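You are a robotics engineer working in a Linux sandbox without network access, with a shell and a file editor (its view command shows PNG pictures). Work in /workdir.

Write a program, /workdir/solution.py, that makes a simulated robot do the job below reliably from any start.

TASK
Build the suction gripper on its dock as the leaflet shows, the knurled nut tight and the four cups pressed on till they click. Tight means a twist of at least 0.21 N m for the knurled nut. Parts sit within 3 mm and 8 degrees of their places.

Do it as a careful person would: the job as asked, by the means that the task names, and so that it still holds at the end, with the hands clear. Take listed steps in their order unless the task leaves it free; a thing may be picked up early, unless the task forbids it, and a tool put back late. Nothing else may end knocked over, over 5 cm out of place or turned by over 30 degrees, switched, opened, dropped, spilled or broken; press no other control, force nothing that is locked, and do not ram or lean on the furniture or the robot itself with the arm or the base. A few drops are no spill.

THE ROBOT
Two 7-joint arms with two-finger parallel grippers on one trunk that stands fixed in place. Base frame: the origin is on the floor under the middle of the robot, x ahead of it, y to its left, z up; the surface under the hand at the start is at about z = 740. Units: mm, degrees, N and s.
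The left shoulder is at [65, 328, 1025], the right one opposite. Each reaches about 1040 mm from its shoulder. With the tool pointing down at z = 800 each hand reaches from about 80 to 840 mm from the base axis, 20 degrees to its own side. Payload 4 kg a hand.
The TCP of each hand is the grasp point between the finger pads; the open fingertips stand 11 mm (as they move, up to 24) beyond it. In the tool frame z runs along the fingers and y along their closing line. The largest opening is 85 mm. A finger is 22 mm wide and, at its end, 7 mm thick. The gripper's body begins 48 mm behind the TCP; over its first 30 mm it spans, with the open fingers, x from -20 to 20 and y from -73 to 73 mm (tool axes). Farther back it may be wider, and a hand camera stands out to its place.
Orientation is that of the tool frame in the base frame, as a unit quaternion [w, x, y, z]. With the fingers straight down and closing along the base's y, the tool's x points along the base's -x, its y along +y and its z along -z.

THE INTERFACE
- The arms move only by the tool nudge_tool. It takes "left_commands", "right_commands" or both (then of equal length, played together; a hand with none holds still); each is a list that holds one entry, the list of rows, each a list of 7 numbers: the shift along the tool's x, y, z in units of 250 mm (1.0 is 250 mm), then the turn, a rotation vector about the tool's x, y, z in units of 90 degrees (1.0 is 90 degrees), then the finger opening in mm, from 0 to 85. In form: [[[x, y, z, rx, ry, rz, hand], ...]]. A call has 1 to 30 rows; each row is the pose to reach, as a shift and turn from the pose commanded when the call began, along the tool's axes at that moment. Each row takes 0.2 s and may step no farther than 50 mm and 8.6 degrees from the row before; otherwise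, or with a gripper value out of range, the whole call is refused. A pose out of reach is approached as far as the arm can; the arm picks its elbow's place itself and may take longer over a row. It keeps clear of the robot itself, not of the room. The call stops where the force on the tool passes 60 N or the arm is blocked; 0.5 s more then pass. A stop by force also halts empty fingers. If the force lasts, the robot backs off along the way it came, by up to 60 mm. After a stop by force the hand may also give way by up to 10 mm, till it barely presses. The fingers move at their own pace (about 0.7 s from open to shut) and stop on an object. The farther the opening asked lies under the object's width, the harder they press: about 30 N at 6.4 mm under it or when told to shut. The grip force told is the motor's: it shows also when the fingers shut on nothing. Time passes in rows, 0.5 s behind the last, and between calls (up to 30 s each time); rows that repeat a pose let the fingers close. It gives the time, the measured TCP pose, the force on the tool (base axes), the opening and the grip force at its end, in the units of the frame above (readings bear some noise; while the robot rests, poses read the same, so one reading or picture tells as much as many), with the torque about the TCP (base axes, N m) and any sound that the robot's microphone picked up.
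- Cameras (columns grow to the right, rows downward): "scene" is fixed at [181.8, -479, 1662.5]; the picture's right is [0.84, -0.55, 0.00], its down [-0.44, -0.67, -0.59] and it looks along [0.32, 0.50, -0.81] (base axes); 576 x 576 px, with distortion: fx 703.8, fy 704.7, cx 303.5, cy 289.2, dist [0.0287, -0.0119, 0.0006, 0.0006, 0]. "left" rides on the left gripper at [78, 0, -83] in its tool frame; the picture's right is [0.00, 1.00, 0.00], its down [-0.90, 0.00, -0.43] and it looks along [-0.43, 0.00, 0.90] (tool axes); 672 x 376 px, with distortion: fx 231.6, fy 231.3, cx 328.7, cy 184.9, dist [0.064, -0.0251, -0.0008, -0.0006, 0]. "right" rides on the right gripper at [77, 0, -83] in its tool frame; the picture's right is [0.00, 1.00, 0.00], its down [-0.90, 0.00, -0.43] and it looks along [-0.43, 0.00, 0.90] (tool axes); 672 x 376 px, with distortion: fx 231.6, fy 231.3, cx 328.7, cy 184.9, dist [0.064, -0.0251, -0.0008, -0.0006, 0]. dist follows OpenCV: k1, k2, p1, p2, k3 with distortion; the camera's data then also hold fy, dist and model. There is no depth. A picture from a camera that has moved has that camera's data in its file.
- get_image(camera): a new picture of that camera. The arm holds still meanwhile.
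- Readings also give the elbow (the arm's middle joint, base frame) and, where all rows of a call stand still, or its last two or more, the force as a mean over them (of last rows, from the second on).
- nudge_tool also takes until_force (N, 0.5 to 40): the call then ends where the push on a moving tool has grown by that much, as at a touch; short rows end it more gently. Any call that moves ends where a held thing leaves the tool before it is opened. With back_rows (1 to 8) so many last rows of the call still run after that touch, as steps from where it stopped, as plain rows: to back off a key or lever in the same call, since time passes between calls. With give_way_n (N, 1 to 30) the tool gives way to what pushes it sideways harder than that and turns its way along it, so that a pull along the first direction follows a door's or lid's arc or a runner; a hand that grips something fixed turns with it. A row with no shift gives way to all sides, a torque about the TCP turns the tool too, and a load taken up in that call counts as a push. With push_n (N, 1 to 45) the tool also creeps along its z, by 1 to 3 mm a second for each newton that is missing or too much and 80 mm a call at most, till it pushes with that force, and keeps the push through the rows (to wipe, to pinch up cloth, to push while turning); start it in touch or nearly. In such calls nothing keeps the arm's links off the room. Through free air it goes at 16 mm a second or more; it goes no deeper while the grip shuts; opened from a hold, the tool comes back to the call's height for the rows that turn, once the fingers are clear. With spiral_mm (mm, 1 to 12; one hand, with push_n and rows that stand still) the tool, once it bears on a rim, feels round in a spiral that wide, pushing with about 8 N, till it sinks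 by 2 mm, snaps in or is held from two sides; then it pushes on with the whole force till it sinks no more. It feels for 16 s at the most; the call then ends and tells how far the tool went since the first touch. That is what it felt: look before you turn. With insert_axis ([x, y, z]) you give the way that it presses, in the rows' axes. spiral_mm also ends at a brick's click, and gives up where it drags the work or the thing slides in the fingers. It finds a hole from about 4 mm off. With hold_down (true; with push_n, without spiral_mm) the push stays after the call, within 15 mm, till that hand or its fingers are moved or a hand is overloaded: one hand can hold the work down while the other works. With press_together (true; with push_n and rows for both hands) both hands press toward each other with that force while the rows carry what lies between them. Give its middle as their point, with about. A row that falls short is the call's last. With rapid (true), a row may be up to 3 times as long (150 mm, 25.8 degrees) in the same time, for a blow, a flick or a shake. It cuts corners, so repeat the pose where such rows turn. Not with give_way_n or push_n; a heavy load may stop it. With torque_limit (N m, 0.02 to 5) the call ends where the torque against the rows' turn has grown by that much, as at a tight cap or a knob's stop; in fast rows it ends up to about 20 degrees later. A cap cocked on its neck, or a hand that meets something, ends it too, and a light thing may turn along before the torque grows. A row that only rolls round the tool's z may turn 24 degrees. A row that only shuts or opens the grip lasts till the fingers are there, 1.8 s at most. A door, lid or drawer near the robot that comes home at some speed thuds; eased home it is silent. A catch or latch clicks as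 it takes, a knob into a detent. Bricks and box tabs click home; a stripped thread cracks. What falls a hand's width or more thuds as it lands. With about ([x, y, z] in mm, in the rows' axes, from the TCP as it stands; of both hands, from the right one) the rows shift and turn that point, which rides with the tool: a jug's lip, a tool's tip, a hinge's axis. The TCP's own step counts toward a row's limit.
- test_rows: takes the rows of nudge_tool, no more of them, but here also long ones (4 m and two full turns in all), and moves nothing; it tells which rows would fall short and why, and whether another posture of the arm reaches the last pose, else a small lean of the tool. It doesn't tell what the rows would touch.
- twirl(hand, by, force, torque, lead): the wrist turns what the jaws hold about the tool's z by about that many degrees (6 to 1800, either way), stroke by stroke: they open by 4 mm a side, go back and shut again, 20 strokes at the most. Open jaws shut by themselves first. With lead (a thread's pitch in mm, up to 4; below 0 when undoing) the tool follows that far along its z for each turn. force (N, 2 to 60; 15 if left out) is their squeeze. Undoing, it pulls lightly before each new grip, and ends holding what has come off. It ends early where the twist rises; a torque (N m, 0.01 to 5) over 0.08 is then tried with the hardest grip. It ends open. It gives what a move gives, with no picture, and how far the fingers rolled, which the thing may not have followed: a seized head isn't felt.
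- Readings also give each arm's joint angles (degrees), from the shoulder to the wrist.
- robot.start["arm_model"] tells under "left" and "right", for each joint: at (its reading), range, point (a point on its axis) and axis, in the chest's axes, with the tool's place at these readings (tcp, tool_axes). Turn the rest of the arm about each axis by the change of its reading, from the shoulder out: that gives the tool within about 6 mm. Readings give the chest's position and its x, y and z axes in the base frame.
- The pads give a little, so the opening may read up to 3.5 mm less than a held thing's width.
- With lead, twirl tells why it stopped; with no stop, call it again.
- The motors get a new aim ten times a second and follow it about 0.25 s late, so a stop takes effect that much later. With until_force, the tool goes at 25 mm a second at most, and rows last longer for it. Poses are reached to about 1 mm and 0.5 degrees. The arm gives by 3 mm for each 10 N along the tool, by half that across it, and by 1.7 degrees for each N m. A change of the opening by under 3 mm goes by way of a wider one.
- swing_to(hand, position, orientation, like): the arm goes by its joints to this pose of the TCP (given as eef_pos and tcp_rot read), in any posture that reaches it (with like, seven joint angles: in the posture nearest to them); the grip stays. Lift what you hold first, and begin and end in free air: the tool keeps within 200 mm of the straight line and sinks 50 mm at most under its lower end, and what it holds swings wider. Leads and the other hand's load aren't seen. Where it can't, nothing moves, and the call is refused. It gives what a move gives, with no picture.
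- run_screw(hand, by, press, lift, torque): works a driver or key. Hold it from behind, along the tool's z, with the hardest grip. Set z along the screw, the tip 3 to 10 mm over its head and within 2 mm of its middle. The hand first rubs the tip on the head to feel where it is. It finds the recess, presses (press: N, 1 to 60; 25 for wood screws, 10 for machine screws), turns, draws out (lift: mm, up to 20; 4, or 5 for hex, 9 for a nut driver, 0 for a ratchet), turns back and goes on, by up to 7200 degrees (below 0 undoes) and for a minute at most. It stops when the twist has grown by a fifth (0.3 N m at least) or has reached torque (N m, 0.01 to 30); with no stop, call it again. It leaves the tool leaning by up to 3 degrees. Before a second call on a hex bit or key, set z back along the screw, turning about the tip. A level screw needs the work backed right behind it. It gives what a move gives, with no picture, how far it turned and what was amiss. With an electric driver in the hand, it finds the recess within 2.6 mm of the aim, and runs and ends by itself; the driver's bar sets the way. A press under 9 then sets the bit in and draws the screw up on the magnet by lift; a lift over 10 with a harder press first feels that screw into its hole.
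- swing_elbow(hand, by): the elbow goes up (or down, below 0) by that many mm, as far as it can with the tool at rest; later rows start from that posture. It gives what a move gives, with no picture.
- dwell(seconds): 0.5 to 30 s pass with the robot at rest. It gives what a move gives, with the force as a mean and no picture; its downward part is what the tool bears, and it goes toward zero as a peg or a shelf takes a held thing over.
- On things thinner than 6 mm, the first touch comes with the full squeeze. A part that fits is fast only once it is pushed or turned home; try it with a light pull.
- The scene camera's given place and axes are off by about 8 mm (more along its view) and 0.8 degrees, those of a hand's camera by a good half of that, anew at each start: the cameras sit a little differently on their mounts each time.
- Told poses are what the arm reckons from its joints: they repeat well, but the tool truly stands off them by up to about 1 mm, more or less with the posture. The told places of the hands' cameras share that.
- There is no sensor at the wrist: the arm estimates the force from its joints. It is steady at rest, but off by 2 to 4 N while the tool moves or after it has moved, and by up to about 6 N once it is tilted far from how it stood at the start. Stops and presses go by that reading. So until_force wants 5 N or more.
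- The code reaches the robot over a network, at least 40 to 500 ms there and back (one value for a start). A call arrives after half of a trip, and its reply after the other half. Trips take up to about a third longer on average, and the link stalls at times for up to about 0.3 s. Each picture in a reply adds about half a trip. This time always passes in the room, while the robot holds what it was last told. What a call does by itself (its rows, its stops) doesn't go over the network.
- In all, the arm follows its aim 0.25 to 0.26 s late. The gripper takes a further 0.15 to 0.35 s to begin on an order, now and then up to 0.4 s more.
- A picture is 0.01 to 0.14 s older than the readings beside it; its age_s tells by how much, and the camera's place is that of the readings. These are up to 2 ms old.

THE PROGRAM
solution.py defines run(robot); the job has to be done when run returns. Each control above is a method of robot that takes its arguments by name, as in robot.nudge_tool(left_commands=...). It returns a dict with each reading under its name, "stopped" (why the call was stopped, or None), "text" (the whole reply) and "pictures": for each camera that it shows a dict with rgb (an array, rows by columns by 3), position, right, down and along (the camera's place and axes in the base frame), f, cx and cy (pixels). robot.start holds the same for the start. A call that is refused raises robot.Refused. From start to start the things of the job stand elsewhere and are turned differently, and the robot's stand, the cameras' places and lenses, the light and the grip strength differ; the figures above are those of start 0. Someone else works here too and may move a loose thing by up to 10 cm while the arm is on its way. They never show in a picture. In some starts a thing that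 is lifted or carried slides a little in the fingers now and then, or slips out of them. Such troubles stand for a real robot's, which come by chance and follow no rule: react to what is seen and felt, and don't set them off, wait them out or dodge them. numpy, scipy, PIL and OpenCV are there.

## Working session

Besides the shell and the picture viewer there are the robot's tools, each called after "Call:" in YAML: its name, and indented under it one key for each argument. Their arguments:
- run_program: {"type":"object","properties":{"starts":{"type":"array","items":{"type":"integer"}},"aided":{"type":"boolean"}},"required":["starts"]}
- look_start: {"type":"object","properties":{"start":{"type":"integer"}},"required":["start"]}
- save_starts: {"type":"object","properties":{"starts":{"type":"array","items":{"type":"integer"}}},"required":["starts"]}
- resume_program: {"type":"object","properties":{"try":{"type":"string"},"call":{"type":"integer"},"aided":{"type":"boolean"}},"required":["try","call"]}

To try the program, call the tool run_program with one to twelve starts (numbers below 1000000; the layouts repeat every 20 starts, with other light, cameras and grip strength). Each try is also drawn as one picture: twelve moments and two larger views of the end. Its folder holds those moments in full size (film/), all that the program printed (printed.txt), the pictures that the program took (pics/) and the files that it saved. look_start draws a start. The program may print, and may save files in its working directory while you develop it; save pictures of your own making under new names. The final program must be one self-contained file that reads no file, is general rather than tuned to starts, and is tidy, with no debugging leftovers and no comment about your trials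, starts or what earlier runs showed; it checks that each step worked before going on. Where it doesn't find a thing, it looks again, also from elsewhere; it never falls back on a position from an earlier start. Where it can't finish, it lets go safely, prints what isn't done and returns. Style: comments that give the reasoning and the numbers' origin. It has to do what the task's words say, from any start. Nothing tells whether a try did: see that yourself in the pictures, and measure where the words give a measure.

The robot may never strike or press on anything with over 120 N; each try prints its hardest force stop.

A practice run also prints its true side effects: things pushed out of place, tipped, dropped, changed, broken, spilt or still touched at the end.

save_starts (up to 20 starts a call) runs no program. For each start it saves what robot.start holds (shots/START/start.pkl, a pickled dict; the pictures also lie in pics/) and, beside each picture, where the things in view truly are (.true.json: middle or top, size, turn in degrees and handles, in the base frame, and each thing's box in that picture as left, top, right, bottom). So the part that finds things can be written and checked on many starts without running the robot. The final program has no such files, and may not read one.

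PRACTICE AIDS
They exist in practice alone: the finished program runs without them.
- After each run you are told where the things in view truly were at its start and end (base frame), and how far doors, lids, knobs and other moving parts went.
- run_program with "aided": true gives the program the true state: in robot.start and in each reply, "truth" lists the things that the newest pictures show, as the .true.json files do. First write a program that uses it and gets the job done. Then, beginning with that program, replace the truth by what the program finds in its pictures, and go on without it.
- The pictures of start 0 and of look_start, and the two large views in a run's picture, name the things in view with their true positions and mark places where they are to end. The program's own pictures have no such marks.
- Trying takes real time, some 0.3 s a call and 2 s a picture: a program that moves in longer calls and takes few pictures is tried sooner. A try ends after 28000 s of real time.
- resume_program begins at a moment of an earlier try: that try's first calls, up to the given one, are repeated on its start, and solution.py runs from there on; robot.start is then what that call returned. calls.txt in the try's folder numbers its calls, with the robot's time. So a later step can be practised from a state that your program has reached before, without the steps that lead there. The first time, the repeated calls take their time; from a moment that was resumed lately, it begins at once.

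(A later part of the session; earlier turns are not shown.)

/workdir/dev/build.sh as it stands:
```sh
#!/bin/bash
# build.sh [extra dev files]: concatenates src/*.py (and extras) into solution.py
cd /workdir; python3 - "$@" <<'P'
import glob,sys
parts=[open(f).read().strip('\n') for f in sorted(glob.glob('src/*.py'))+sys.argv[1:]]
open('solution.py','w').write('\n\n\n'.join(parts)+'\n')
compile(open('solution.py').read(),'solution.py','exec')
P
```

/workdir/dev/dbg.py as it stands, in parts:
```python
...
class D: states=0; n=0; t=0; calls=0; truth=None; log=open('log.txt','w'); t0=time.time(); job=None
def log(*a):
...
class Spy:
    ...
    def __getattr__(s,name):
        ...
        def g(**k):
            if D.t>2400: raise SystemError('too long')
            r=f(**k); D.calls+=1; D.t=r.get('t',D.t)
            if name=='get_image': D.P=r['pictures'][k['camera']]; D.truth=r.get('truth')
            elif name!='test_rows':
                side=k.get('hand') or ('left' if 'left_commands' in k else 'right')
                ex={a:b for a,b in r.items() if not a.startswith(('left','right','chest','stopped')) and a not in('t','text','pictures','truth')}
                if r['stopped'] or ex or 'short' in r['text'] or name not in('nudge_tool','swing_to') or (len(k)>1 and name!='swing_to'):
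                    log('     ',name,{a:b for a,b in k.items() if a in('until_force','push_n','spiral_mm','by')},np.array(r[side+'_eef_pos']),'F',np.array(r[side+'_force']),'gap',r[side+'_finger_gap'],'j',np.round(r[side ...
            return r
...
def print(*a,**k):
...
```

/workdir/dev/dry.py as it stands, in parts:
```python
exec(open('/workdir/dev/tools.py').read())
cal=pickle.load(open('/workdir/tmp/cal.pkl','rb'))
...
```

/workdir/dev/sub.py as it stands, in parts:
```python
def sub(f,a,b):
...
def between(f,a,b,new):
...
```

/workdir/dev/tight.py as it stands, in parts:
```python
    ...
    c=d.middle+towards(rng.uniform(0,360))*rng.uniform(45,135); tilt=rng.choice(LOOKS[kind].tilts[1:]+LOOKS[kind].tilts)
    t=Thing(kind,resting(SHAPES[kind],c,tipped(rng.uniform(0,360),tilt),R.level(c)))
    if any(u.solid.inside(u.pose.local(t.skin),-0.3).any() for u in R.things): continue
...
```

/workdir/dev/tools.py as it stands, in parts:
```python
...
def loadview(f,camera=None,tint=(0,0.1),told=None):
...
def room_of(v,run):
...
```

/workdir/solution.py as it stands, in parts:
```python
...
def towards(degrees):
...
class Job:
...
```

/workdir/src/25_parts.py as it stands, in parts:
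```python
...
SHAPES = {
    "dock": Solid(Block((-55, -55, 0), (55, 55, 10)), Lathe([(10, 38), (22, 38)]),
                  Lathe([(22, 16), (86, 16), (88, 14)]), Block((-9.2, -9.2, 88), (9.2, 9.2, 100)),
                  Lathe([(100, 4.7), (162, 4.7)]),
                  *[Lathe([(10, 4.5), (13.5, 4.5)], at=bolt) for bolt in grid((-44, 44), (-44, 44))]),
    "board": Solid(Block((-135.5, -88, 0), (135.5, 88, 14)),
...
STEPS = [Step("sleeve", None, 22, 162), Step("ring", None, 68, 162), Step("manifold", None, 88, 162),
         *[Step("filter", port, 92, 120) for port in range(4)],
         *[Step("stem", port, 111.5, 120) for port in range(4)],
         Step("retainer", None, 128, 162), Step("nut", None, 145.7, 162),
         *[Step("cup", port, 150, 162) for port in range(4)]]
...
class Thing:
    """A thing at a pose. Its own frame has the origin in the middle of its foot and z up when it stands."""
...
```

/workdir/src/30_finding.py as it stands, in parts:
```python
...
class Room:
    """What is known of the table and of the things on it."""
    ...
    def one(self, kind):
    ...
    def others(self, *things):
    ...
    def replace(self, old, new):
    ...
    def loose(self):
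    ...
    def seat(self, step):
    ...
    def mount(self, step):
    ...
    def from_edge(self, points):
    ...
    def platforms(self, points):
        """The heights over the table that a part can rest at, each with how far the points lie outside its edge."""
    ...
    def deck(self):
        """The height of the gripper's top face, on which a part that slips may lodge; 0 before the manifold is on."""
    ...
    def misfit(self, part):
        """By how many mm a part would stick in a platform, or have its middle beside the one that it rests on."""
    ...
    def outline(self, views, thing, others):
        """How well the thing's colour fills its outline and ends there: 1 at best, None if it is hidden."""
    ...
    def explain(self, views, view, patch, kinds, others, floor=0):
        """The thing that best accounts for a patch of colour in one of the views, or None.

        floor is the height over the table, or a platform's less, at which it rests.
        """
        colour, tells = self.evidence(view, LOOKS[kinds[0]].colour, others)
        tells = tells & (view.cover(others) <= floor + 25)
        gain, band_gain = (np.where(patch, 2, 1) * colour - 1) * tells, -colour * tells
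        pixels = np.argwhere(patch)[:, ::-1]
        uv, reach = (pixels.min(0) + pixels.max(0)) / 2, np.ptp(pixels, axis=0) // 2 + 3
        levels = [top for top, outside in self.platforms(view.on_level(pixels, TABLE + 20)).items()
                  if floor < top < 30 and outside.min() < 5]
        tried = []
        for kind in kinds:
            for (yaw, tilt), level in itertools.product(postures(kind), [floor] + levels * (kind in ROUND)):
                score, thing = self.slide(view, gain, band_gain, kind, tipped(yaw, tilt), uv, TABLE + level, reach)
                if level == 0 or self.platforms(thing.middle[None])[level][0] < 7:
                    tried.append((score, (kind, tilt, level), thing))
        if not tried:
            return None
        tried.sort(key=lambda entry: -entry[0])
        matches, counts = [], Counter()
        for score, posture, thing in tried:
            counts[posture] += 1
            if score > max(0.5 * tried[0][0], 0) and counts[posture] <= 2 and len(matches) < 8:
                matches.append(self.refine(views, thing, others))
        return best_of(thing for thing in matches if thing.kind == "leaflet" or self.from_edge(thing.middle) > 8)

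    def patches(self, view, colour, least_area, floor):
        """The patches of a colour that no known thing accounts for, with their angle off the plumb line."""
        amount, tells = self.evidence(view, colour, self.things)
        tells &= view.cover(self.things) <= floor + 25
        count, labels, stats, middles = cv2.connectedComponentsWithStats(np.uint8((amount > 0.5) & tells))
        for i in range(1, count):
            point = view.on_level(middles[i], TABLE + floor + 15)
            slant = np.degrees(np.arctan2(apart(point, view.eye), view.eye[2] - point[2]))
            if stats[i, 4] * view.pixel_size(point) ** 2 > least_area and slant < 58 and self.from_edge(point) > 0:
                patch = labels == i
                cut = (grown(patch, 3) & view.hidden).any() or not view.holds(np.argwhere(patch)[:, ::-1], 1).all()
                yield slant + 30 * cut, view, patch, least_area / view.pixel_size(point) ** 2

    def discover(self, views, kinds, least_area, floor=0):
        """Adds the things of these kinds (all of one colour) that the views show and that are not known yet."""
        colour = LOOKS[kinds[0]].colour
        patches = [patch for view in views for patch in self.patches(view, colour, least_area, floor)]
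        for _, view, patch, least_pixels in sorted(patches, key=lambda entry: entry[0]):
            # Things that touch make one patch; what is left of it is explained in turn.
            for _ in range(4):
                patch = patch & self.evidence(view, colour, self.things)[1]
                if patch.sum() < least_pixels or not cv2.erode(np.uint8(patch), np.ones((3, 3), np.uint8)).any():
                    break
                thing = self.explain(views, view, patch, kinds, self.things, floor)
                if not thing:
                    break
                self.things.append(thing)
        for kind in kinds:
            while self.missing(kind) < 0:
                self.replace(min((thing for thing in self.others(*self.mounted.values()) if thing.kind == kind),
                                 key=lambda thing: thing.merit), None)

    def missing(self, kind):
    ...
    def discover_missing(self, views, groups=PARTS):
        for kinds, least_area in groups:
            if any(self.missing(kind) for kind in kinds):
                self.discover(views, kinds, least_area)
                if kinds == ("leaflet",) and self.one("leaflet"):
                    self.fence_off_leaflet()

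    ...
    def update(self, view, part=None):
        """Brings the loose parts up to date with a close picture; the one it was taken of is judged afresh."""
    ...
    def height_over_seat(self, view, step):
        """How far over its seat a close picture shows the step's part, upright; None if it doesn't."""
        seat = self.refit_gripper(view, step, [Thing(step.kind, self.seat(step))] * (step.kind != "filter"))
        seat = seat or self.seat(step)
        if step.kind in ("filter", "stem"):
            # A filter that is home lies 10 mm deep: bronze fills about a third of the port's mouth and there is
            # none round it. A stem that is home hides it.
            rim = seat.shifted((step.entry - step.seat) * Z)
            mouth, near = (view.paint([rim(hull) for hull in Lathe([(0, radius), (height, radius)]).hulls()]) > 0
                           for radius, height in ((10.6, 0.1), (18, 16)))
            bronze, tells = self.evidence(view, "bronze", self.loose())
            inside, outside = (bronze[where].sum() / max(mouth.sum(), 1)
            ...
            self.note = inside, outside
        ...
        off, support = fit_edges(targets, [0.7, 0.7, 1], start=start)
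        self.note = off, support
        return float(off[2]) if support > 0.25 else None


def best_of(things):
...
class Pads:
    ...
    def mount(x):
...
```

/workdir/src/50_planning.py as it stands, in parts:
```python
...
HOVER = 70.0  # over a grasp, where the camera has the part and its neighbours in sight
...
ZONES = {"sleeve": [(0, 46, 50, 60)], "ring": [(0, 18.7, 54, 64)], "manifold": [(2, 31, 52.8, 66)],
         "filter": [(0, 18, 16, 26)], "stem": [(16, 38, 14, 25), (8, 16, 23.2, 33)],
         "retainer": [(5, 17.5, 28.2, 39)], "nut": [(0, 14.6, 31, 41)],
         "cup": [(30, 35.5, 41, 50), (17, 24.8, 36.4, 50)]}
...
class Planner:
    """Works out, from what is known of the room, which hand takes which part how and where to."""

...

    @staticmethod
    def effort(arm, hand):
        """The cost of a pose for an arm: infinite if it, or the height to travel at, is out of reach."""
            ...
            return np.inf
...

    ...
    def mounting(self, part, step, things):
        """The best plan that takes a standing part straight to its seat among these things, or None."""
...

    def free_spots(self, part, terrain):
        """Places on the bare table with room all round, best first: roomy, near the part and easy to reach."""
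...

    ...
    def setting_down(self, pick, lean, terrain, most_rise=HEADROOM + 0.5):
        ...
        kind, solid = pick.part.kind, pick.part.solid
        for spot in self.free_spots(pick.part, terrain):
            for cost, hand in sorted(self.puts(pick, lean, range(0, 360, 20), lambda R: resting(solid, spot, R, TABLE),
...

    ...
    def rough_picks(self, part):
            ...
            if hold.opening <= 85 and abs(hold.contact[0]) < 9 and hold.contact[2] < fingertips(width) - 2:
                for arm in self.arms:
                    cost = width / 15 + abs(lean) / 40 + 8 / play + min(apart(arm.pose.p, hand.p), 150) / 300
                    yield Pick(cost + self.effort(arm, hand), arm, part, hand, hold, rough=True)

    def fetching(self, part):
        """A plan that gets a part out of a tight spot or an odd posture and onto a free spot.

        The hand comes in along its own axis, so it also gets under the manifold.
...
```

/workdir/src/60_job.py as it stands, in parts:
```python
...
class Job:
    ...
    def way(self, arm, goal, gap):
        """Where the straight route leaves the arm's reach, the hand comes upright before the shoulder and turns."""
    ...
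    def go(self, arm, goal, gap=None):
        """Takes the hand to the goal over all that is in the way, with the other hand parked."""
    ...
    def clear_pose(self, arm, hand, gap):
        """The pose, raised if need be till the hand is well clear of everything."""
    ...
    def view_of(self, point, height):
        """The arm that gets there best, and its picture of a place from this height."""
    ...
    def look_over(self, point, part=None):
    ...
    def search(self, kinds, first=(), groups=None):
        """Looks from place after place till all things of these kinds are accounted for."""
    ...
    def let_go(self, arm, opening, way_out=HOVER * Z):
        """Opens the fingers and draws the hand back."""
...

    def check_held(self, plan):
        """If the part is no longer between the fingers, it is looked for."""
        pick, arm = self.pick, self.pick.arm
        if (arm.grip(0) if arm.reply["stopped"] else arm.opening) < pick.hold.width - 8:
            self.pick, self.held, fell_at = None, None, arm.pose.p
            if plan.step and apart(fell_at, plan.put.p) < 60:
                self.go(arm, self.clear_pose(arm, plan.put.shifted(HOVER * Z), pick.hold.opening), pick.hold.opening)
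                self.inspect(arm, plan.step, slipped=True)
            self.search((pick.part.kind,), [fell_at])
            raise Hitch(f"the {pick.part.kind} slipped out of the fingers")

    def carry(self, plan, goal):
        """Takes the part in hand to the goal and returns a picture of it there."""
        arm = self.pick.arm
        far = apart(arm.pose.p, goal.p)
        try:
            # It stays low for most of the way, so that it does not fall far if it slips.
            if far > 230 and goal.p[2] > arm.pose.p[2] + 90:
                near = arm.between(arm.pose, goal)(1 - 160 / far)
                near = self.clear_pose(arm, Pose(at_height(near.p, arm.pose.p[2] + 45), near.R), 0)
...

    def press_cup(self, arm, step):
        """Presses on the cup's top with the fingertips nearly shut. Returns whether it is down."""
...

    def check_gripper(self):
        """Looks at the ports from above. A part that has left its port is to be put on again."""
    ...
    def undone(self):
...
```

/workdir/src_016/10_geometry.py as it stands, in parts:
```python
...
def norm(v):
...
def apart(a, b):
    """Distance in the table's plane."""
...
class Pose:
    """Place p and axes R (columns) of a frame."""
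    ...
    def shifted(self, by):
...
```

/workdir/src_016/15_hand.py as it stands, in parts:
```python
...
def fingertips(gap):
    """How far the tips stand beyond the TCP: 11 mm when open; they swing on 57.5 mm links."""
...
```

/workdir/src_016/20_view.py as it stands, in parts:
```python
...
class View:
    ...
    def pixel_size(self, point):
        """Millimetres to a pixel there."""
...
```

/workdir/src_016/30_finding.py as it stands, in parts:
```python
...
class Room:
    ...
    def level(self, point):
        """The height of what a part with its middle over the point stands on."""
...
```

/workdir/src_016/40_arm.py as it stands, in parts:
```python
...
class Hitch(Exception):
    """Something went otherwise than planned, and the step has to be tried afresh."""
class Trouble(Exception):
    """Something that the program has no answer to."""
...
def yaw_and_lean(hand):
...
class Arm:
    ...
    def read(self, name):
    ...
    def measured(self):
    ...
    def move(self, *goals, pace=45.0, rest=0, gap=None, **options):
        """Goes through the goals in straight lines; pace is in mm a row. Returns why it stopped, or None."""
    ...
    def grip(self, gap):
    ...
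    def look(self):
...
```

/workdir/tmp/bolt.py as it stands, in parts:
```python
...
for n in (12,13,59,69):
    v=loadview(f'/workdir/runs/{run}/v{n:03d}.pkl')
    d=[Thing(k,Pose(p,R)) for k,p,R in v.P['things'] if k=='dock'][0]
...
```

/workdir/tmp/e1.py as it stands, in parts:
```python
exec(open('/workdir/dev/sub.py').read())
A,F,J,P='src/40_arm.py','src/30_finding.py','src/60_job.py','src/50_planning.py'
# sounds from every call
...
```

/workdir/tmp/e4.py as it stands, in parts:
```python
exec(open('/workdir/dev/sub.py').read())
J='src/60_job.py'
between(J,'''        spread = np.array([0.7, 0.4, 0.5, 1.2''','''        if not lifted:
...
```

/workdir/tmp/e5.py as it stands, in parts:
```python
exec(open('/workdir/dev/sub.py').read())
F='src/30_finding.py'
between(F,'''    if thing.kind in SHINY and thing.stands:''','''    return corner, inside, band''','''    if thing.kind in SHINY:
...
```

```bash
cd /workdir && python3 - <<'P'
exec(open('dev/sub.py').read())
f='src/30_finding.py'
sub(f,'''        floor is the height over the table, or a platform's less, at which it rests.
''','''        With a floor of 0 it rests on the table or on a low platform; otherwise at that height on the gripper.
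''')
sub(f,'''        return best_of(thing for thing in matches if thing.kind == "leaflet" or self.from_edge(thing.middle) > 8)
''','''        # What lies on the table below the gripper can pass for a part on top of it, but poorly.
        return best_of(thing for thing in matches if (thing.merit > 0.8 or not floor)
                       and (thing.kind == "leaflet" or self.from_edge(thing.middle) > 8))
''')
sub(f,'''            if stats[i, 4] * view.pixel_size(point) ** 2 > least_area and slant < 58 and self.from_edge(point) > 0:
''','''            least_pixels = least_area / view.pixel_size(point) ** 2
            if stats[i, 4] > least_pixels and slant < 58 and (
                    self.platforms(point[None])[floor][0] < 15 if floor else self.from_edge(point) > 0):
''')
sub(f,'''view, patch, least_area / view.pixel_size(point) ** 2
''','''view, patch, least_pixels
''')
sub(f,'''        for kinds, least_area in groups:
            if any(self.missing(kind) for kind in kinds):
                self.discover(views, kinds, least_area)
''','''        for (kinds, least_area), floor in itertools.product(groups, sorted({self.deck(), 0}, reverse=True)):
            if any(self.missing(kind) for kind in kinds):
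                self.discover(views, kinds, least_area, floor)
''')
sub(f,'''        self.note = off, support
        return float(off[2]) if support > 0.25 else None
''','''        filled = self.outline([view], Thing(step.kind, seat.shifted(off)), self.others(self.mounted.get(step)))
        self.note = off, support, -9 if filled is None else filled
        if step.kind == "cup" and filled is not None and filled < 0.3:
            return None
        return float(off[2]) if support > 0.25 else None
''')

f='src/50_planning.py'
between(f,'    def free_spots(self','    @staticmethod\n    def leans','''    def free_spots(self, pick, terrain):
        """Places on the bare table with room all round, best first: roomy, near, and handy for the mounting."""
        part, dock = pick.part, self.room.one("dock")
        room = ndimage.distance_transform_edt(terrain.maps[0][::5, ::5] == 0) * Room.CELL
        room = np.minimum(room, self.room.inland - 10) - part.solid.span / 2
        cells = np.argwhere(room[::5, ::5] > 35) * 5
        spots, room = cells * Room.CELL + Room.CORNER, room[tuple(cells.T)]
        from_dock, from_part = (np.linalg.norm(spots - thing.middle[:2], axis=1) for thing in (dock, part))

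        def strain(arm):
            far = np.linalg.norm(spots - arm.shoulder[:2], axis=1)
            return np.abs(far - 470) / 100 + 10 * ((far > 620) | (arm.sign * spots[:, 1] < -200))

        # An upright hand reaches 680 mm from its shoulder, and it has to get to the dock's far port with the part.
        stretch = [apart(arm.shoulder, dock.middle) for arm in self.arms]
        able = [arm for arm, far in zip(self.arms, stretch) if far <= max(600, min(stretch))]
        cost = (np.maximum(90 - room, 0) / 25 + (from_part + from_dock) / 500
                + np.min([strain(arm) for arm in able], 0) + 20 * (strain(pick.arm) > 10))
        cost[(from_dock < 190) | (from_part < 40)] = np.inf
        return [spots[i] for i in np.argsort(cost)[:60] if cost[i] < np.inf]

''')
sub(f,'self.free_spots(pick.part, terrain)','self.free_spots(pick, terrain)')

f='src/60_job.py'
between(f,'    def check_held(self, plan):','    def carry(self','''    def check_held(self, plan):
        """If the part is no longer between the fingers, it is looked for, first on the seats it may have hit."""
        pick, arm, dock = self.pick, self.pick.arm, self.room.one("dock")
        if (arm.grip(0) if arm.reply["stopped"] else arm.opening) > pick.hold.width - 8:
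            return
        self.pick, self.held, fell_at, kind = None, None, arm.pose.p, pick.part.kind
        arm.heard.discard("snap")
        if plan.step and apart(fell_at, dock.middle) < 130:
            if plan.step.port is None:
                self.go(arm, self.clear_pose(arm, plan.put.shifted(HOVER * Z), pick.hold.opening), pick.hold.opening)
            view = arm.look() if plan.step.port is None else self.view_of(dock.middle, 320)[1]
            for step in self.undone():
                height = self.room.height_over_seat(view, step) if step.kind == kind and self.room.missing(kind) else None
                if height is not None:
                    self.settle(step, height, fastened=False)
        self.search((kind,), [fell_at])
        raise Hitch(f"the {kind} slipped out of the fingers")

''')
between(f,'    def press_cup(self','    def check_gripper(self','''    def press_cup(self, step):
        """Presses on the cup's top with the fingertips nearly shut. Returns whether it is down."""
        top = self.room.seat(step)(SHAPES["cup"].height * Z)
        poses = [Pose(top - fingertips(8) * R[:, 2], R)
                 for R in (pointing(yaw, lean) for lean in (0, 12) for yaw in range(-60, 61, 30))]
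        arm, down = min(itertools.product(self.arms, poses),
                        key=lambda way: Planner.effort(*way) + yaw_and_lean(way[1])[1] / 12)
        self.go(arm, down.shifted(25 * Z), 8)
        arm.heard.discard("snap")
        arm.move(down.shifted(-6 * Z), pace=2.5, until_force=20)
        pressed = "snap" in arm.heard or arm.measured().p[2] < down.p[2] + 2
        self.let_go(arm, 8)
        return pressed

    def settle(self, step, height, fastened):
        """Deals with a part that is seen at this height over its seat. One that is lodged counts as loose again.

        fastened tells whether a cup has clicked or the nut has been tightened.
        """
        if step.kind == "cup":
            if not fastened and not self.press_cup(step):
                raise Trouble("a cup does not click")
        elif step.kind == "nut" and fastened and height > 6:
            raise Trouble("the nut got tight before it was down")
        elif height > 6 or step.kind == "nut" and not fastened:
            self.room.things.append(Thing(step.kind, self.room.seat(step).shifted(height * Z)))
            return
        self.room.mount(step)

    def inspect(self, arm, step):
        """Looks whether the part that has just been let go is home."""
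        fastened = step.kind == "nut" or step.kind == "cup" and "snap" in arm.heard
        height = self.room.height_over_seat(arm.look(), step)
        if height is None and not fastened:
            self.search((step.kind,), [self.room.seat(step).p])
        # A part that went on as it should and is nowhere else to be found is there after all.
        if self.room.missing(step.kind):
            self.settle(step, height or 0.0, fastened)

''')
sub(f,'''                for arm in self.arms:
                    arm.barred.clear()
                self.search(ZONES)
''','''                for arm in self.arms:
                    arm.barred.clear()
                for part in self.room.loose():
                    if part.kind == step.kind and part in self.room.things:
                        self.look_over(part.middle, part)
                self.search(ZONES)
''')
sub('dev/tight.py','R.level(c)','740+max([0]+[k for k,o in R.platforms(c[None]).items() if k<30 and o[0]<0])')
P
export OMP_NUM_THREADS=1; dev/build.sh dev/dbg.py
cat > tmp/t14.py <<'P'
exec(open('/workdir/dev/tools.py').read())
run='017_start14'
import re
for n in (11,12):
    v=loadview(f'/workdir/runs/{run}/v{n:03d}.pkl'); r=room_of(v,run)
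    part=min(r.loose(),key=lambda t:apart(t.middle,(540,-3)))
    part=r.replace(part,Thing('filter',Pose((541,-2.3,750)))); part.merit=1.27
    t0=time.time(); r.update(v,part if n==11 else None); t=min(r.loose(),key=lambda t:apart(t.middle,(540,-3))); print(n,t.middle,t.pose.tilt,t.merit,r.misfit(t),time.time()-t0)
P
python3 tmp/t14.py; tail -5 dev/tools.py; timeout 400 python3 dev/dry.py q 15 10
```

```text
11 [540.98  -2.83 759.  ] 0.0 1.4298672676086426 0 0.35298824310302734
12 [540.83  -2.56 759.  ] 0.0 1.4845500588417053 0 0.4526505470275879
def room_of(v,run):
    f=sorted(glob.glob(f'/workdir/runs/{run}/state*.pkl'))[0]; st=pickle.load(open(f,'rb'))
    r=Room(); r.inland=st['inland']; r.twist=v.P['twist']; r.things=[Thing(k,Pose(p,R)) for k,p,R in v.P['things']]
    r.mounted={next(s for s in STEPS if tuple(s)[:2]==k[:2]):r.things[i] for k,i in v.P['mounted'].items()}
    return r
start 15
   l sleeve [803.  53.] t0 c3.3/3.7 y0 l21 w50 tip25.5 -> [475. 325.] t0 +0.0 y40 l21 10.7s
   l stem [720. 125.] t0 c1.6/1.6 y20 l3 w14 tip18.0 -> [525. 325.] t0 +0.0 y20 l3 4.0s
   l cup [697.  48.] t0 c2.4/2.6 y-20 l3 w41 tip21.8 -> [450. -75.] t0 +0.0 y-20 l3 5.0s
   l cup [779. 197.] t0 c2.7/2.7 y-20 l9 w41 tip21.9 -> [450. 250.] t0 +0.0 y-40 l9 4.2s
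   l nut [788. 153.] t0 c3.4/3.6 y-40 l15 w31 tip6.7 -> [425.  25.] t0 +0.0 y0 l15 3.5s
   r filter [ 618. -253.] t0 c4.5/7.0 y-90 l12 w16 tip13.1 -> +20.1 y-10 l12 0.7s
   r filter [797. -41.] t0 c3.8/4.2 y0 l21 w16 tip7.7 -> [425. 150.] t0 +0.0 y20 l21 7.2s
   l cup [511.  28.] t180 c5.1/6.0 y-180 l-45 w36 tip24.4 -> [475.  50.] t82 +0.0 y80 l53 5.8s
   l cup [475.  50.] t82 c3.9/4.7 y80 l-27 w41 tip26.4 -> [525. 325.] t0 +0.0 y80 l55 3.6s
   t=60
start 10
   l nut [710. 116.] t0 c3.2/3.2 y0 l3 w31 tip4.5 -> [525. 350.] t0 +0.0 y0 l3 1.3s
   l ring [829.  52.] t0 c4.4/5.1 y-20 l27 w54 tip8.2 -> [475. 225.] t0 +0.0 y-80 l27 8.8s
   l filter [615. 178.] t0 c1.5/1.6 y90 l0 w16 tip3.0 -> [475. 225.] t0 +0.0 y60 l0 1.6s
   r filter [ 616. -179.] t0 c1.2/1.6 y0 l0 w16 tip3.0 -> [450. 150.] t0 +0.0 y0 l0 14.8s
   r filter [ 758. -130.] t0 c4.7/6.9 y0 l12 w16 tip13.1 -> +20.1 y0 l12 1.7s
   r filter [ 783. -254.] t0 c4.8/7.0 y20 l12 w16 tip13.1 -> +20.1 y20 l12 0.7s
   r cup [ 823. -215.] t0 c3.8/4.0 y40 l21 w41 tip22.5 -> [450.  50.] t0 +0.0 y20 l21 8.5s
   t=60
```

```bash
cd /workdir && export OMP_NUM_THREADS=1 && cat > tmp/tc.py <<'P'
exec(open('/workdir/dev/tools.py').read())
import re
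for run in ('017_start12','017_start16','016_start10'):
    L=open(f'/workdir/runs/{run}/log.txt').read().split('\n'); last=None; out=[]
    for l in L:
        m=re.search(r'look v(\d+)',l)
        if m: last=int(m.group(1))
        m=re.search(r"STEP (\d+)",l)
        if m: st=STEPS[int(m.group(1))]
        if 'HOME cup' in l and (not out or out[-1][0]!=last):
            v=loadview(f'/workdir/runs/{run}/v{last:03d}.pkl'); r=room_of(v,run)
            res=[]
            for s in STEPS[13:]:
                h=r.height_over_seat(v,s); res.append('%s%s s%.2f f%.2f'%('*' if s in r.mounted or (s==st and 'NOT' not in l) else ' ','N' if h is None else '%.0f'%h,r.note[1],r.note[2]))
            out.append((last,res)); print(run,last,res,flush=True)
P
timeout 550 python3 tmp/tc.py
```

```text
017_start12 91 [' N s0.22 f0.00', ' N s0.08 f0.00', ' N s0.06 f0.00', ' N s0.11 f0.00']
017_start12 101 ['*4 s0.62 f0.90', ' N s0.05 f0.00', ' N s0.01 f-9.00', ' N s0.07 f0.00']
017_start12 105 ['*2 s0.70 f0.91', '*2 s0.73 f0.93', ' N s0.08 f0.00', ' N s0.00 f-9.00']
017_start12 113 ['*2 s0.53 f0.93', '*2 s0.62 f0.92', '*2 s0.66 f0.90', ' N s0.08 f0.00']
017_start12 125 ['*2 s0.69 f0.93', '*1 s0.56 f0.93', '*-2 s0.56 f0.90', '*1 s0.59 f0.91']
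017_start12 126 ['*-2 s0.48 f-9.00', '*1 s0.56 f0.92', '*2 s0.62 f0.93', '*0 s0.59 f0.93']
017_start16 97 ['*1 s0.54 f0.93', ' N s0.02 f-9.00', ' N s0.12 f0.00', ' N s0.14 f-9.00']
017_start16 101 ['*2 s0.63 f0.93', '*0 s0.62 f0.91', ' N s0.04 f-9.00', ' N s0.12 f0.00']
017_start16 105 ['*-2 s0.47 f0.91', '*1 s0.65 f0.93', '*0 s0.66 f0.90', ' N s0.12 f0.00']
017_start16 119 ['*1 s0.78 f0.94', '*0 s0.73 f0.92', '*-1 s0.67 f-9.00', '*1 s0.65 f0.90']
017_start16 120 ['*2 s0.59 f0.85', '*2 s0.65 f0.93', '*2 s0.75 f0.93', '*1 s0.73 f0.93']
016_start10 92 ['*2 s0.56 f0.92', ' N s0.10 f-9.00', ' N s0.06 f0.00', ' N s0.13 f0.00']
016_start10 96 ['*0 s0.73 f0.92', '*2 s0.73 f0.90', ' N s0.08 f0.00', ' N s0.10 f0.00']
016_start10 100 ['*2 s0.50 f0.92', '*2 s0.65 f0.92', '*1 s0.63 f0.91', ' N s0.11 f0.00']
016_start10 108 ['*1 s0.68 f0.94', '*0 s0.65 f0.93', '*0 s0.63 f-9.00', '*1 s0.61 f0.91']
016_start10 109 ['*-2 s0.46 f-9.00', '*1 s0.62 f0.93', '*3 s0.61 f0.92', '*2 s0.68 f0.93']
```

```bash
cd /workdir && export OMP_NUM_THREADS=1 && cat > dev/drops.py <<'P'
# dev only: lets go of parts over the gripper on purpose, to exercise the recovery
_aim=Job.aim
D.rng=None; D.dropped=set()
def _aim_and_drop(self,plan):
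    plan,seated=_aim(self,plan)
    if D.rng is None:
        D.rng=np.random.default_rng(int(abs(self.room.one('dock').middle[0]*100)))
        D.when={int(D.rng.choice(c)) for c in DROPS}; log('DROPS',sorted(D.when))
    i=STEPS.index(plan.step)
    if i in D.when and i not in D.dropped:
        D.dropped.add(i); arm=self.pick.arm; s=plan.step
        off=towards(D.rng.uniform(0,360))*D.rng.choice([0,12,25,40,60]); op=self.pick.hold.opening
        goal=self.clear_pose(arm,arm.pose.shifted(off),0)
        log('DROP',s.kind,s.port,off,goal.p-arm.pose.p)
        self.go(arm,goal); arm.move(rest=5,gap=min(op+10,85)); arm.move(arm.pose.shifted(50*Z),rest=3); arm.grip(0)
        self.check_held(plan); log('STILL HELD'); return _aim(self,plan)
    return plan,seated
Job.aim=_aim_and_drop
DROPS=[(3,4),(5,6),(7,8,9,10),(0,1,2,11,12),(13,14),(15,16)]
P
sed -i 's/if D.t>2400/if D.t>2700/' dev/dbg.py; dev/build.sh dev/dbg.py dev/drops.py; python3 -c "
import solution" ; rm -f log.txt
```

```text
(no output)
```

Call:
run_program:
  starts: [14,15,8,17]
  aided: true

```text
start 14: the program ran to its end; ended at 2705 s after 1219 calls; force stops 0; side effects: none; picture: runs/018_start14/film.png
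truly, at the start (base frame, mm): marker sleeve middle [415.0, 162.0, 763.0], turned 2.0 degrees; bumper ring middle [265.0, 180.0, 749.0], turned 59.0 degrees; manifold middle [543.0, 430.0, 756.0], turned -14.0 degrees; stem retainer middle [655.0, 251.0, 749.0], turned -62.0 degrees; bronze filter middle [451.0, -391.0, 749.0], turned 123.0 degrees; cup stem middle [619.0, 21.0, 765.0], turned 112.0 degrees; bronze filter middle [501.0, -300.0, 763.0], turned 84.0 degrees; cup stem middle [363.0, -184.0, 765.0], turned 45.0 degrees; bronze filter middle [540.0, -3.0, 759.0], turned -81.0 degrees; cup stem middle [666.0, -328.0, 765.0], turned -31.0 degrees; bronze filter middle [520.0, -333.0, 763.0], turned 17.0 degrees; cup stem middle [385.0, -338.0, 765.0], turned -170.0 degrees; knurled nut middle [399.0, -56.0, 747.0], turned 5.0 degrees; suction cup middle [603.0, 172.0, 758.0], turned -178.0 degrees; suction cup middle [612.0, 110.0, 758.0], turned -32.0 degrees; suction cup middle [670.0, -268.0, 758.0], turned -44.0 degrees
truly, at the end (base frame, mm): marker sleeve middle [487.0, 51.0, 785.0], turned 1.0 degrees; bumper ring middle [487.0, 51.0, 817.0], turned 61.0 degrees; manifold middle [487.0, 50.0, 844.0], turned -1.0 degrees; stem retainer middle [458.0, 77.0, 869.0], turned -83.0 degrees; cup stem middle [486.0, 11.0, 867.0], turned 8.0 degrees; cup stem middle [547.0, 60.0, 867.0], turned 152.0 degrees; cup stem middle [435.0, 51.0, 876.0], turned -23.0 degrees; cup stem middle [489.0, 102.0, 876.0], turned -135.0 degrees; knurled nut middle [399.0, -56.0, 747.0], turned 5.0 degrees; suction cup middle [473.0, 249.0, 758.0], turned -165.0 degrees; suction cup middle [612.0, 110.0, 758.0], turned -32.0 degrees; suction cup middle [670.0, -268.0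, 758.0], turned -44.0 degrees; suction cup middle [679.0, -143.0, 758.0], turned 151.0 degrees
Trying again: the filter slipped out of the fingers.
Trying again: the filter slipped out of the fingers.
Trying again: the stem slipped out of the fingers.
Trying again: the retainer slipped out of the fingers.
Trying again: the stem is not in the fingers as planned.
Trying again: the stem is not in the fingers as planned.
Trying again: the stem is not in the fingers as planned.
Trying again: the pictures of the stem do not agree.
Trying again: the pictures of the stem do not agree.
SystemError: too long

start 15: the program ran to its end; ended at 859 s after 367 calls; force stops 0; side effects: sg cup0 on the floor; picture: runs/018_start15/film.png
truly, at the start (base frame, mm): marker sleeve middle [803.0, 53.0, 763.0], turned 94.0 degrees; bumper ring middle [592.0, 285.0, 749.0], turned 148.0 degrees; manifold middle [505.0, 489.0, 756.0], turned 37.0 degrees; stem retainer middle [745.0, 381.0, 749.0], turned 132.0 degrees; bronze filter middle [618.0, -253.0, 749.0], turned -151.0 degrees; cup stem middle [571.0, -286.0, 765.0], turned 167.0 degrees; bronze filter middle [526.0, 197.0, 749.0], turned -17.0 degrees; cup stem middle [482.0, 88.0, 765.0], turned -177.0 degrees; bronze filter middle [571.0, -99.0, 749.0], turned -90.0 degrees; cup stem middle [720.0, 125.0, 765.0], turned -74.0 degrees; bronze filter middle [797.0, -41.0, 749.0], turned -174.0 degrees; cup stem middle [699.0, -298.0, 765.0], turned -178.0 degrees; knurled nut middle [788.0, 153.0, 747.0], turned 151.0 degrees; suction cup middle [779.0, 197.0, 758.0], turned -28.0 degrees; suction cup middle [531.0, -198.0, 758.0], turned -175.0 degrees; suction cup middle [511.0, 28.0, 758.0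], turned 147.0 degrees
truly, at the end (base frame, mm): marker sleeve middle [637.0, 150.0, 785.0], turned 143.0 degrees; bumper ring middle [636.0, 150.0, 817.0], turned 143.0 degrees; manifold middle [636.0, 150.0, 844.0], turned 90.0 degrees; stem retainer middle [745.0, 381.0, 749.0], turned 132.0 degrees; bronze filter middle [618.0, -253.0, 749.0], turned -151.0 degrees; cup stem middle [571.0, -286.0, 765.0], turned 167.0 degrees; bronze filter middle [712.0, 50.0, 748.0], turned -176.0 degrees; cup stem middle [482.0, 88.0, 765.0], turned -177.0 degrees; bronze filter middle [679.0, 154.0, 869.0], turned -97.0 degrees; cup stem middle [525.0, 325.0, 765.0], turned -75.0 degrees; bronze filter middle [797.0, -41.0, 749.0], turned -174.0 degrees; cup stem middle [699.0, -298.0, 765.0], turned -178.0 degrees; knurled nut middle [424.0, 24.0, 747.0], turned -169.0 degrees; suction cup middle [531.0, -198.0, 758.0], turned -175.0 degrees; suction cup middle [511.0, 28.0, 758.0], turned 147.0 degrees; suction cup middle [449.0, -75.0, 758.0], turned -148.0 degrees
Trying again: the manifold slipped out of the fingers.
Trying again: the filter slipped out of the fingers.
Trying again: the filter is not on its seat.
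Trying again: the filter is not on its seat.
Trying again: the filter is not on its seat.
Trying again: the filter is not on its seat.
Trying again: the filter is not on its seat.
Trying again: the filter is not on its seat.
Trying again: the filter is not on its seat.
Stopped: the filter is not on its seat.
Not done: 4 x filter, 4 x stem, 1 x retainer, 1 x nut, 4 x cup

start 8: the program ran to its end; ended at 1552 s after 688 calls; force stops 0; side effects: none; picture: runs/018_start8/film.png
truly, at the start (base frame, mm): marker sleeve middle [620.0, 66.0, 763.0], turned -1.0 degrees; bumper ring middle [470.0, 133.0, 749.0], turned -119.0 degrees; manifold middle [372.0, 388.0, 756.0], turned -86.0 degrees; stem retainer middle [660.0, 255.0, 749.0], turned -74.0 degrees; bronze filter middle [410.0, -319.0, 749.0], turned -102.0 degrees; cup stem middle [558.0, 48.0, 765.0], turned 51.0 degrees; bronze filter middle [519.0, -32.0, 749.0], turned -23.0 degrees; cup stem middle [351.0, -153.0, 765.0], turned 103.0 degrees; bronze filter middle [595.0, -351.0, 749.0], turned -58.0 degrees; cup stem middle [397.0, 63.0, 765.0], turned -161.0 degrees; bronze filter middle [415.0, -240.0, 749.0], turned -70.0 degrees; cup stem middle [345.0, -229.0, 765.0], turned 93.0 degrees; knurled nut middle [332.0, 40.0, 747.0], turned 93.0 degrees; suction cup middle [649.0, -138.0, 758.0], turned 72.0 degrees; suction cup middle [500.0, -141.0, 772.0], turned 95.0 degrees; suction cup middle [656.0, -281.0, 758.0], turned -113.0 degrees
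truly, at the end (base frame, mm): marker sleeve middle [487.0, 50.0, 785.0], turned -1.0 degrees; bumper ring middle [487.0, 51.0, 817.0], turned -155.0 degrees; manifold middle [487.0, 50.0, 844.0], turned -91.0 degrees; stem retainer middle [526.0, 350.0, 749.0], turned -125.0 degrees; cup stem middle [435.0, 52.0, 876.0], turned 128.0 degrees; cup stem middle [540.0, 50.0, 876.0], turned 91.0 degrees; cup stem middle [487.0, -1.0, 876.0], turned 79.0 degrees; cup stem middle [488.0, 103.0, 876.0], turned -139.0 degrees; knurled nut middle [323.0, -51.0, 747.0], turned 92.0 degrees; suction cup middle [649.0, -138.0, 758.0], turned 72.0 degrees; suction cup middle [500.0, -141.0, 772.0], turned 95.0 degrees; suction cup middle [656.0, -281.0, 758.0], turned -113.0 degrees; suction cup middle [433.0, -389.0, 758.0], turned 103.0 degrees
Trying again: the filter slipped out of the fingers.
Trying again: the filter slipped out of the fingers.
Trying again: the filter slipped out of the fingers.
Trying again: the stem slipped out of the fingers.
Trying again: the retainer slipped out of the fingers.
Trying again: the stem is not in the fingers as planned.
Trying again: the stem slipped out of the fingers.
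Trying again: the retainer is not in the fingers as planned.
Trying again: the retainer is not in the fingers as planned.
Trying again: the retainer is not in the fingers as planned.
Trying again: the retainer is not in the fingers as planned.
Trying again: the retainer is not in the fingers as planned.
Trying again: the retainer is not in the fingers as planned.
Trying again: the retainer is not in the fingers as planned.
Stopped: the retainer is not in the fingers as planned.
Not done: 1 x retainer, 1 x nut, 4 x cup

start 17: the program ran to its end; ended at 1375 s after 473 calls; force stops 0; side effects: none; picture: runs/018_start17/film.png
truly, at the start (base frame, mm): marker sleeve middle [345.0, 13.0, 763.0], turned -18.0 degrees; bumper ring middle [453.0, 184.0, 749.0], turned -83.0 degrees; manifold middle [445.0, 408.0, 756.0], turned 147.0 degrees; stem retainer middle [589.0, 126.0, 749.0], turned 161.0 degrees; bronze filter middle [570.0, -17.0, 749.0], turned -42.0 degrees; cup stem middle [445.0, -90.0, 765.0], turned 43.0 degrees; bronze filter middle [384.0, -255.0, 749.0], turned -146.0 degrees; cup stem middle [375.0, -94.0, 765.0], turned 67.0 degrees; bronze filter middle [543.0, -267.0, 763.0], turned -59.0 degrees; cup stem middle [553.0, -80.0, 765.0], turned 123.0 degrees; bronze filter middle [626.0, -71.0, 749.0], turned -162.0 degrees; cup stem middle [251.0, -208.0, 765.0], turned 52.0 degrees; knurled nut middle [661.0, -171.0, 747.0], turned -74.0 degrees; suction cup middle [660.0, -388.0, 758.0], turned -30.0 degrees; suction cup middle [592.0, -318.0, 772.0], turned -17.0 degrees; suction cup middle [566.0, -432.0, 758.0], turned 122.0 degrees
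truly, at the end (base frame, mm): marker sleeve middle [487.0, 0.0, 785.0], turned -25.0 degrees; bumper ring middle [487.0, 1.0, 817.0], turned -113.0 degrees; manifold middle [487.0, 0.0, 844.0], turned 91.0 degrees; stem retainer middle [487.0, 0.0, 877.0], turned -179.0 degrees; cup stem middle [435.0, 0.0, 876.0], turned 44.0 degrees; cup stem middle [539.0, 1.0, 876.0], turned 66.0 degrees; cup stem middle [488.0, -52.0, 876.0], turned -9.0 degrees; cup stem middle [486.0, 53.0, 876.0], turned 51.0 degrees; knurled nut middle [487.0, 0.0, 893.0], turned -103.0 degrees; suction cup middle [435.0, 0.0, 908.0], turned -30.0 degrees; suction cup middle [486.0, 53.0, 908.0], turned -17.0 degrees; suction cup middle [488.0, -52.0, 908.0], turned 137.0 degrees; suction cup middle [539.0, 1.0, 908.0], turned 53.0 degrees; parts board middle [522.0, -255.0, 751.0], turned -90.0 degrees
Trying again: the ring slipped out of the fingers.
Trying again: the filter slipped out of the fingers.
Trying again: the filter slipped out of the fingers.
Trying again: the stem slipped out of the fingers.
Trying again: the cup slipped out of the fingers.
Trying again: the cup slipped out of the fingers.
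Trying again: the cup slipped out of the fingers.
The gripper is built.
```

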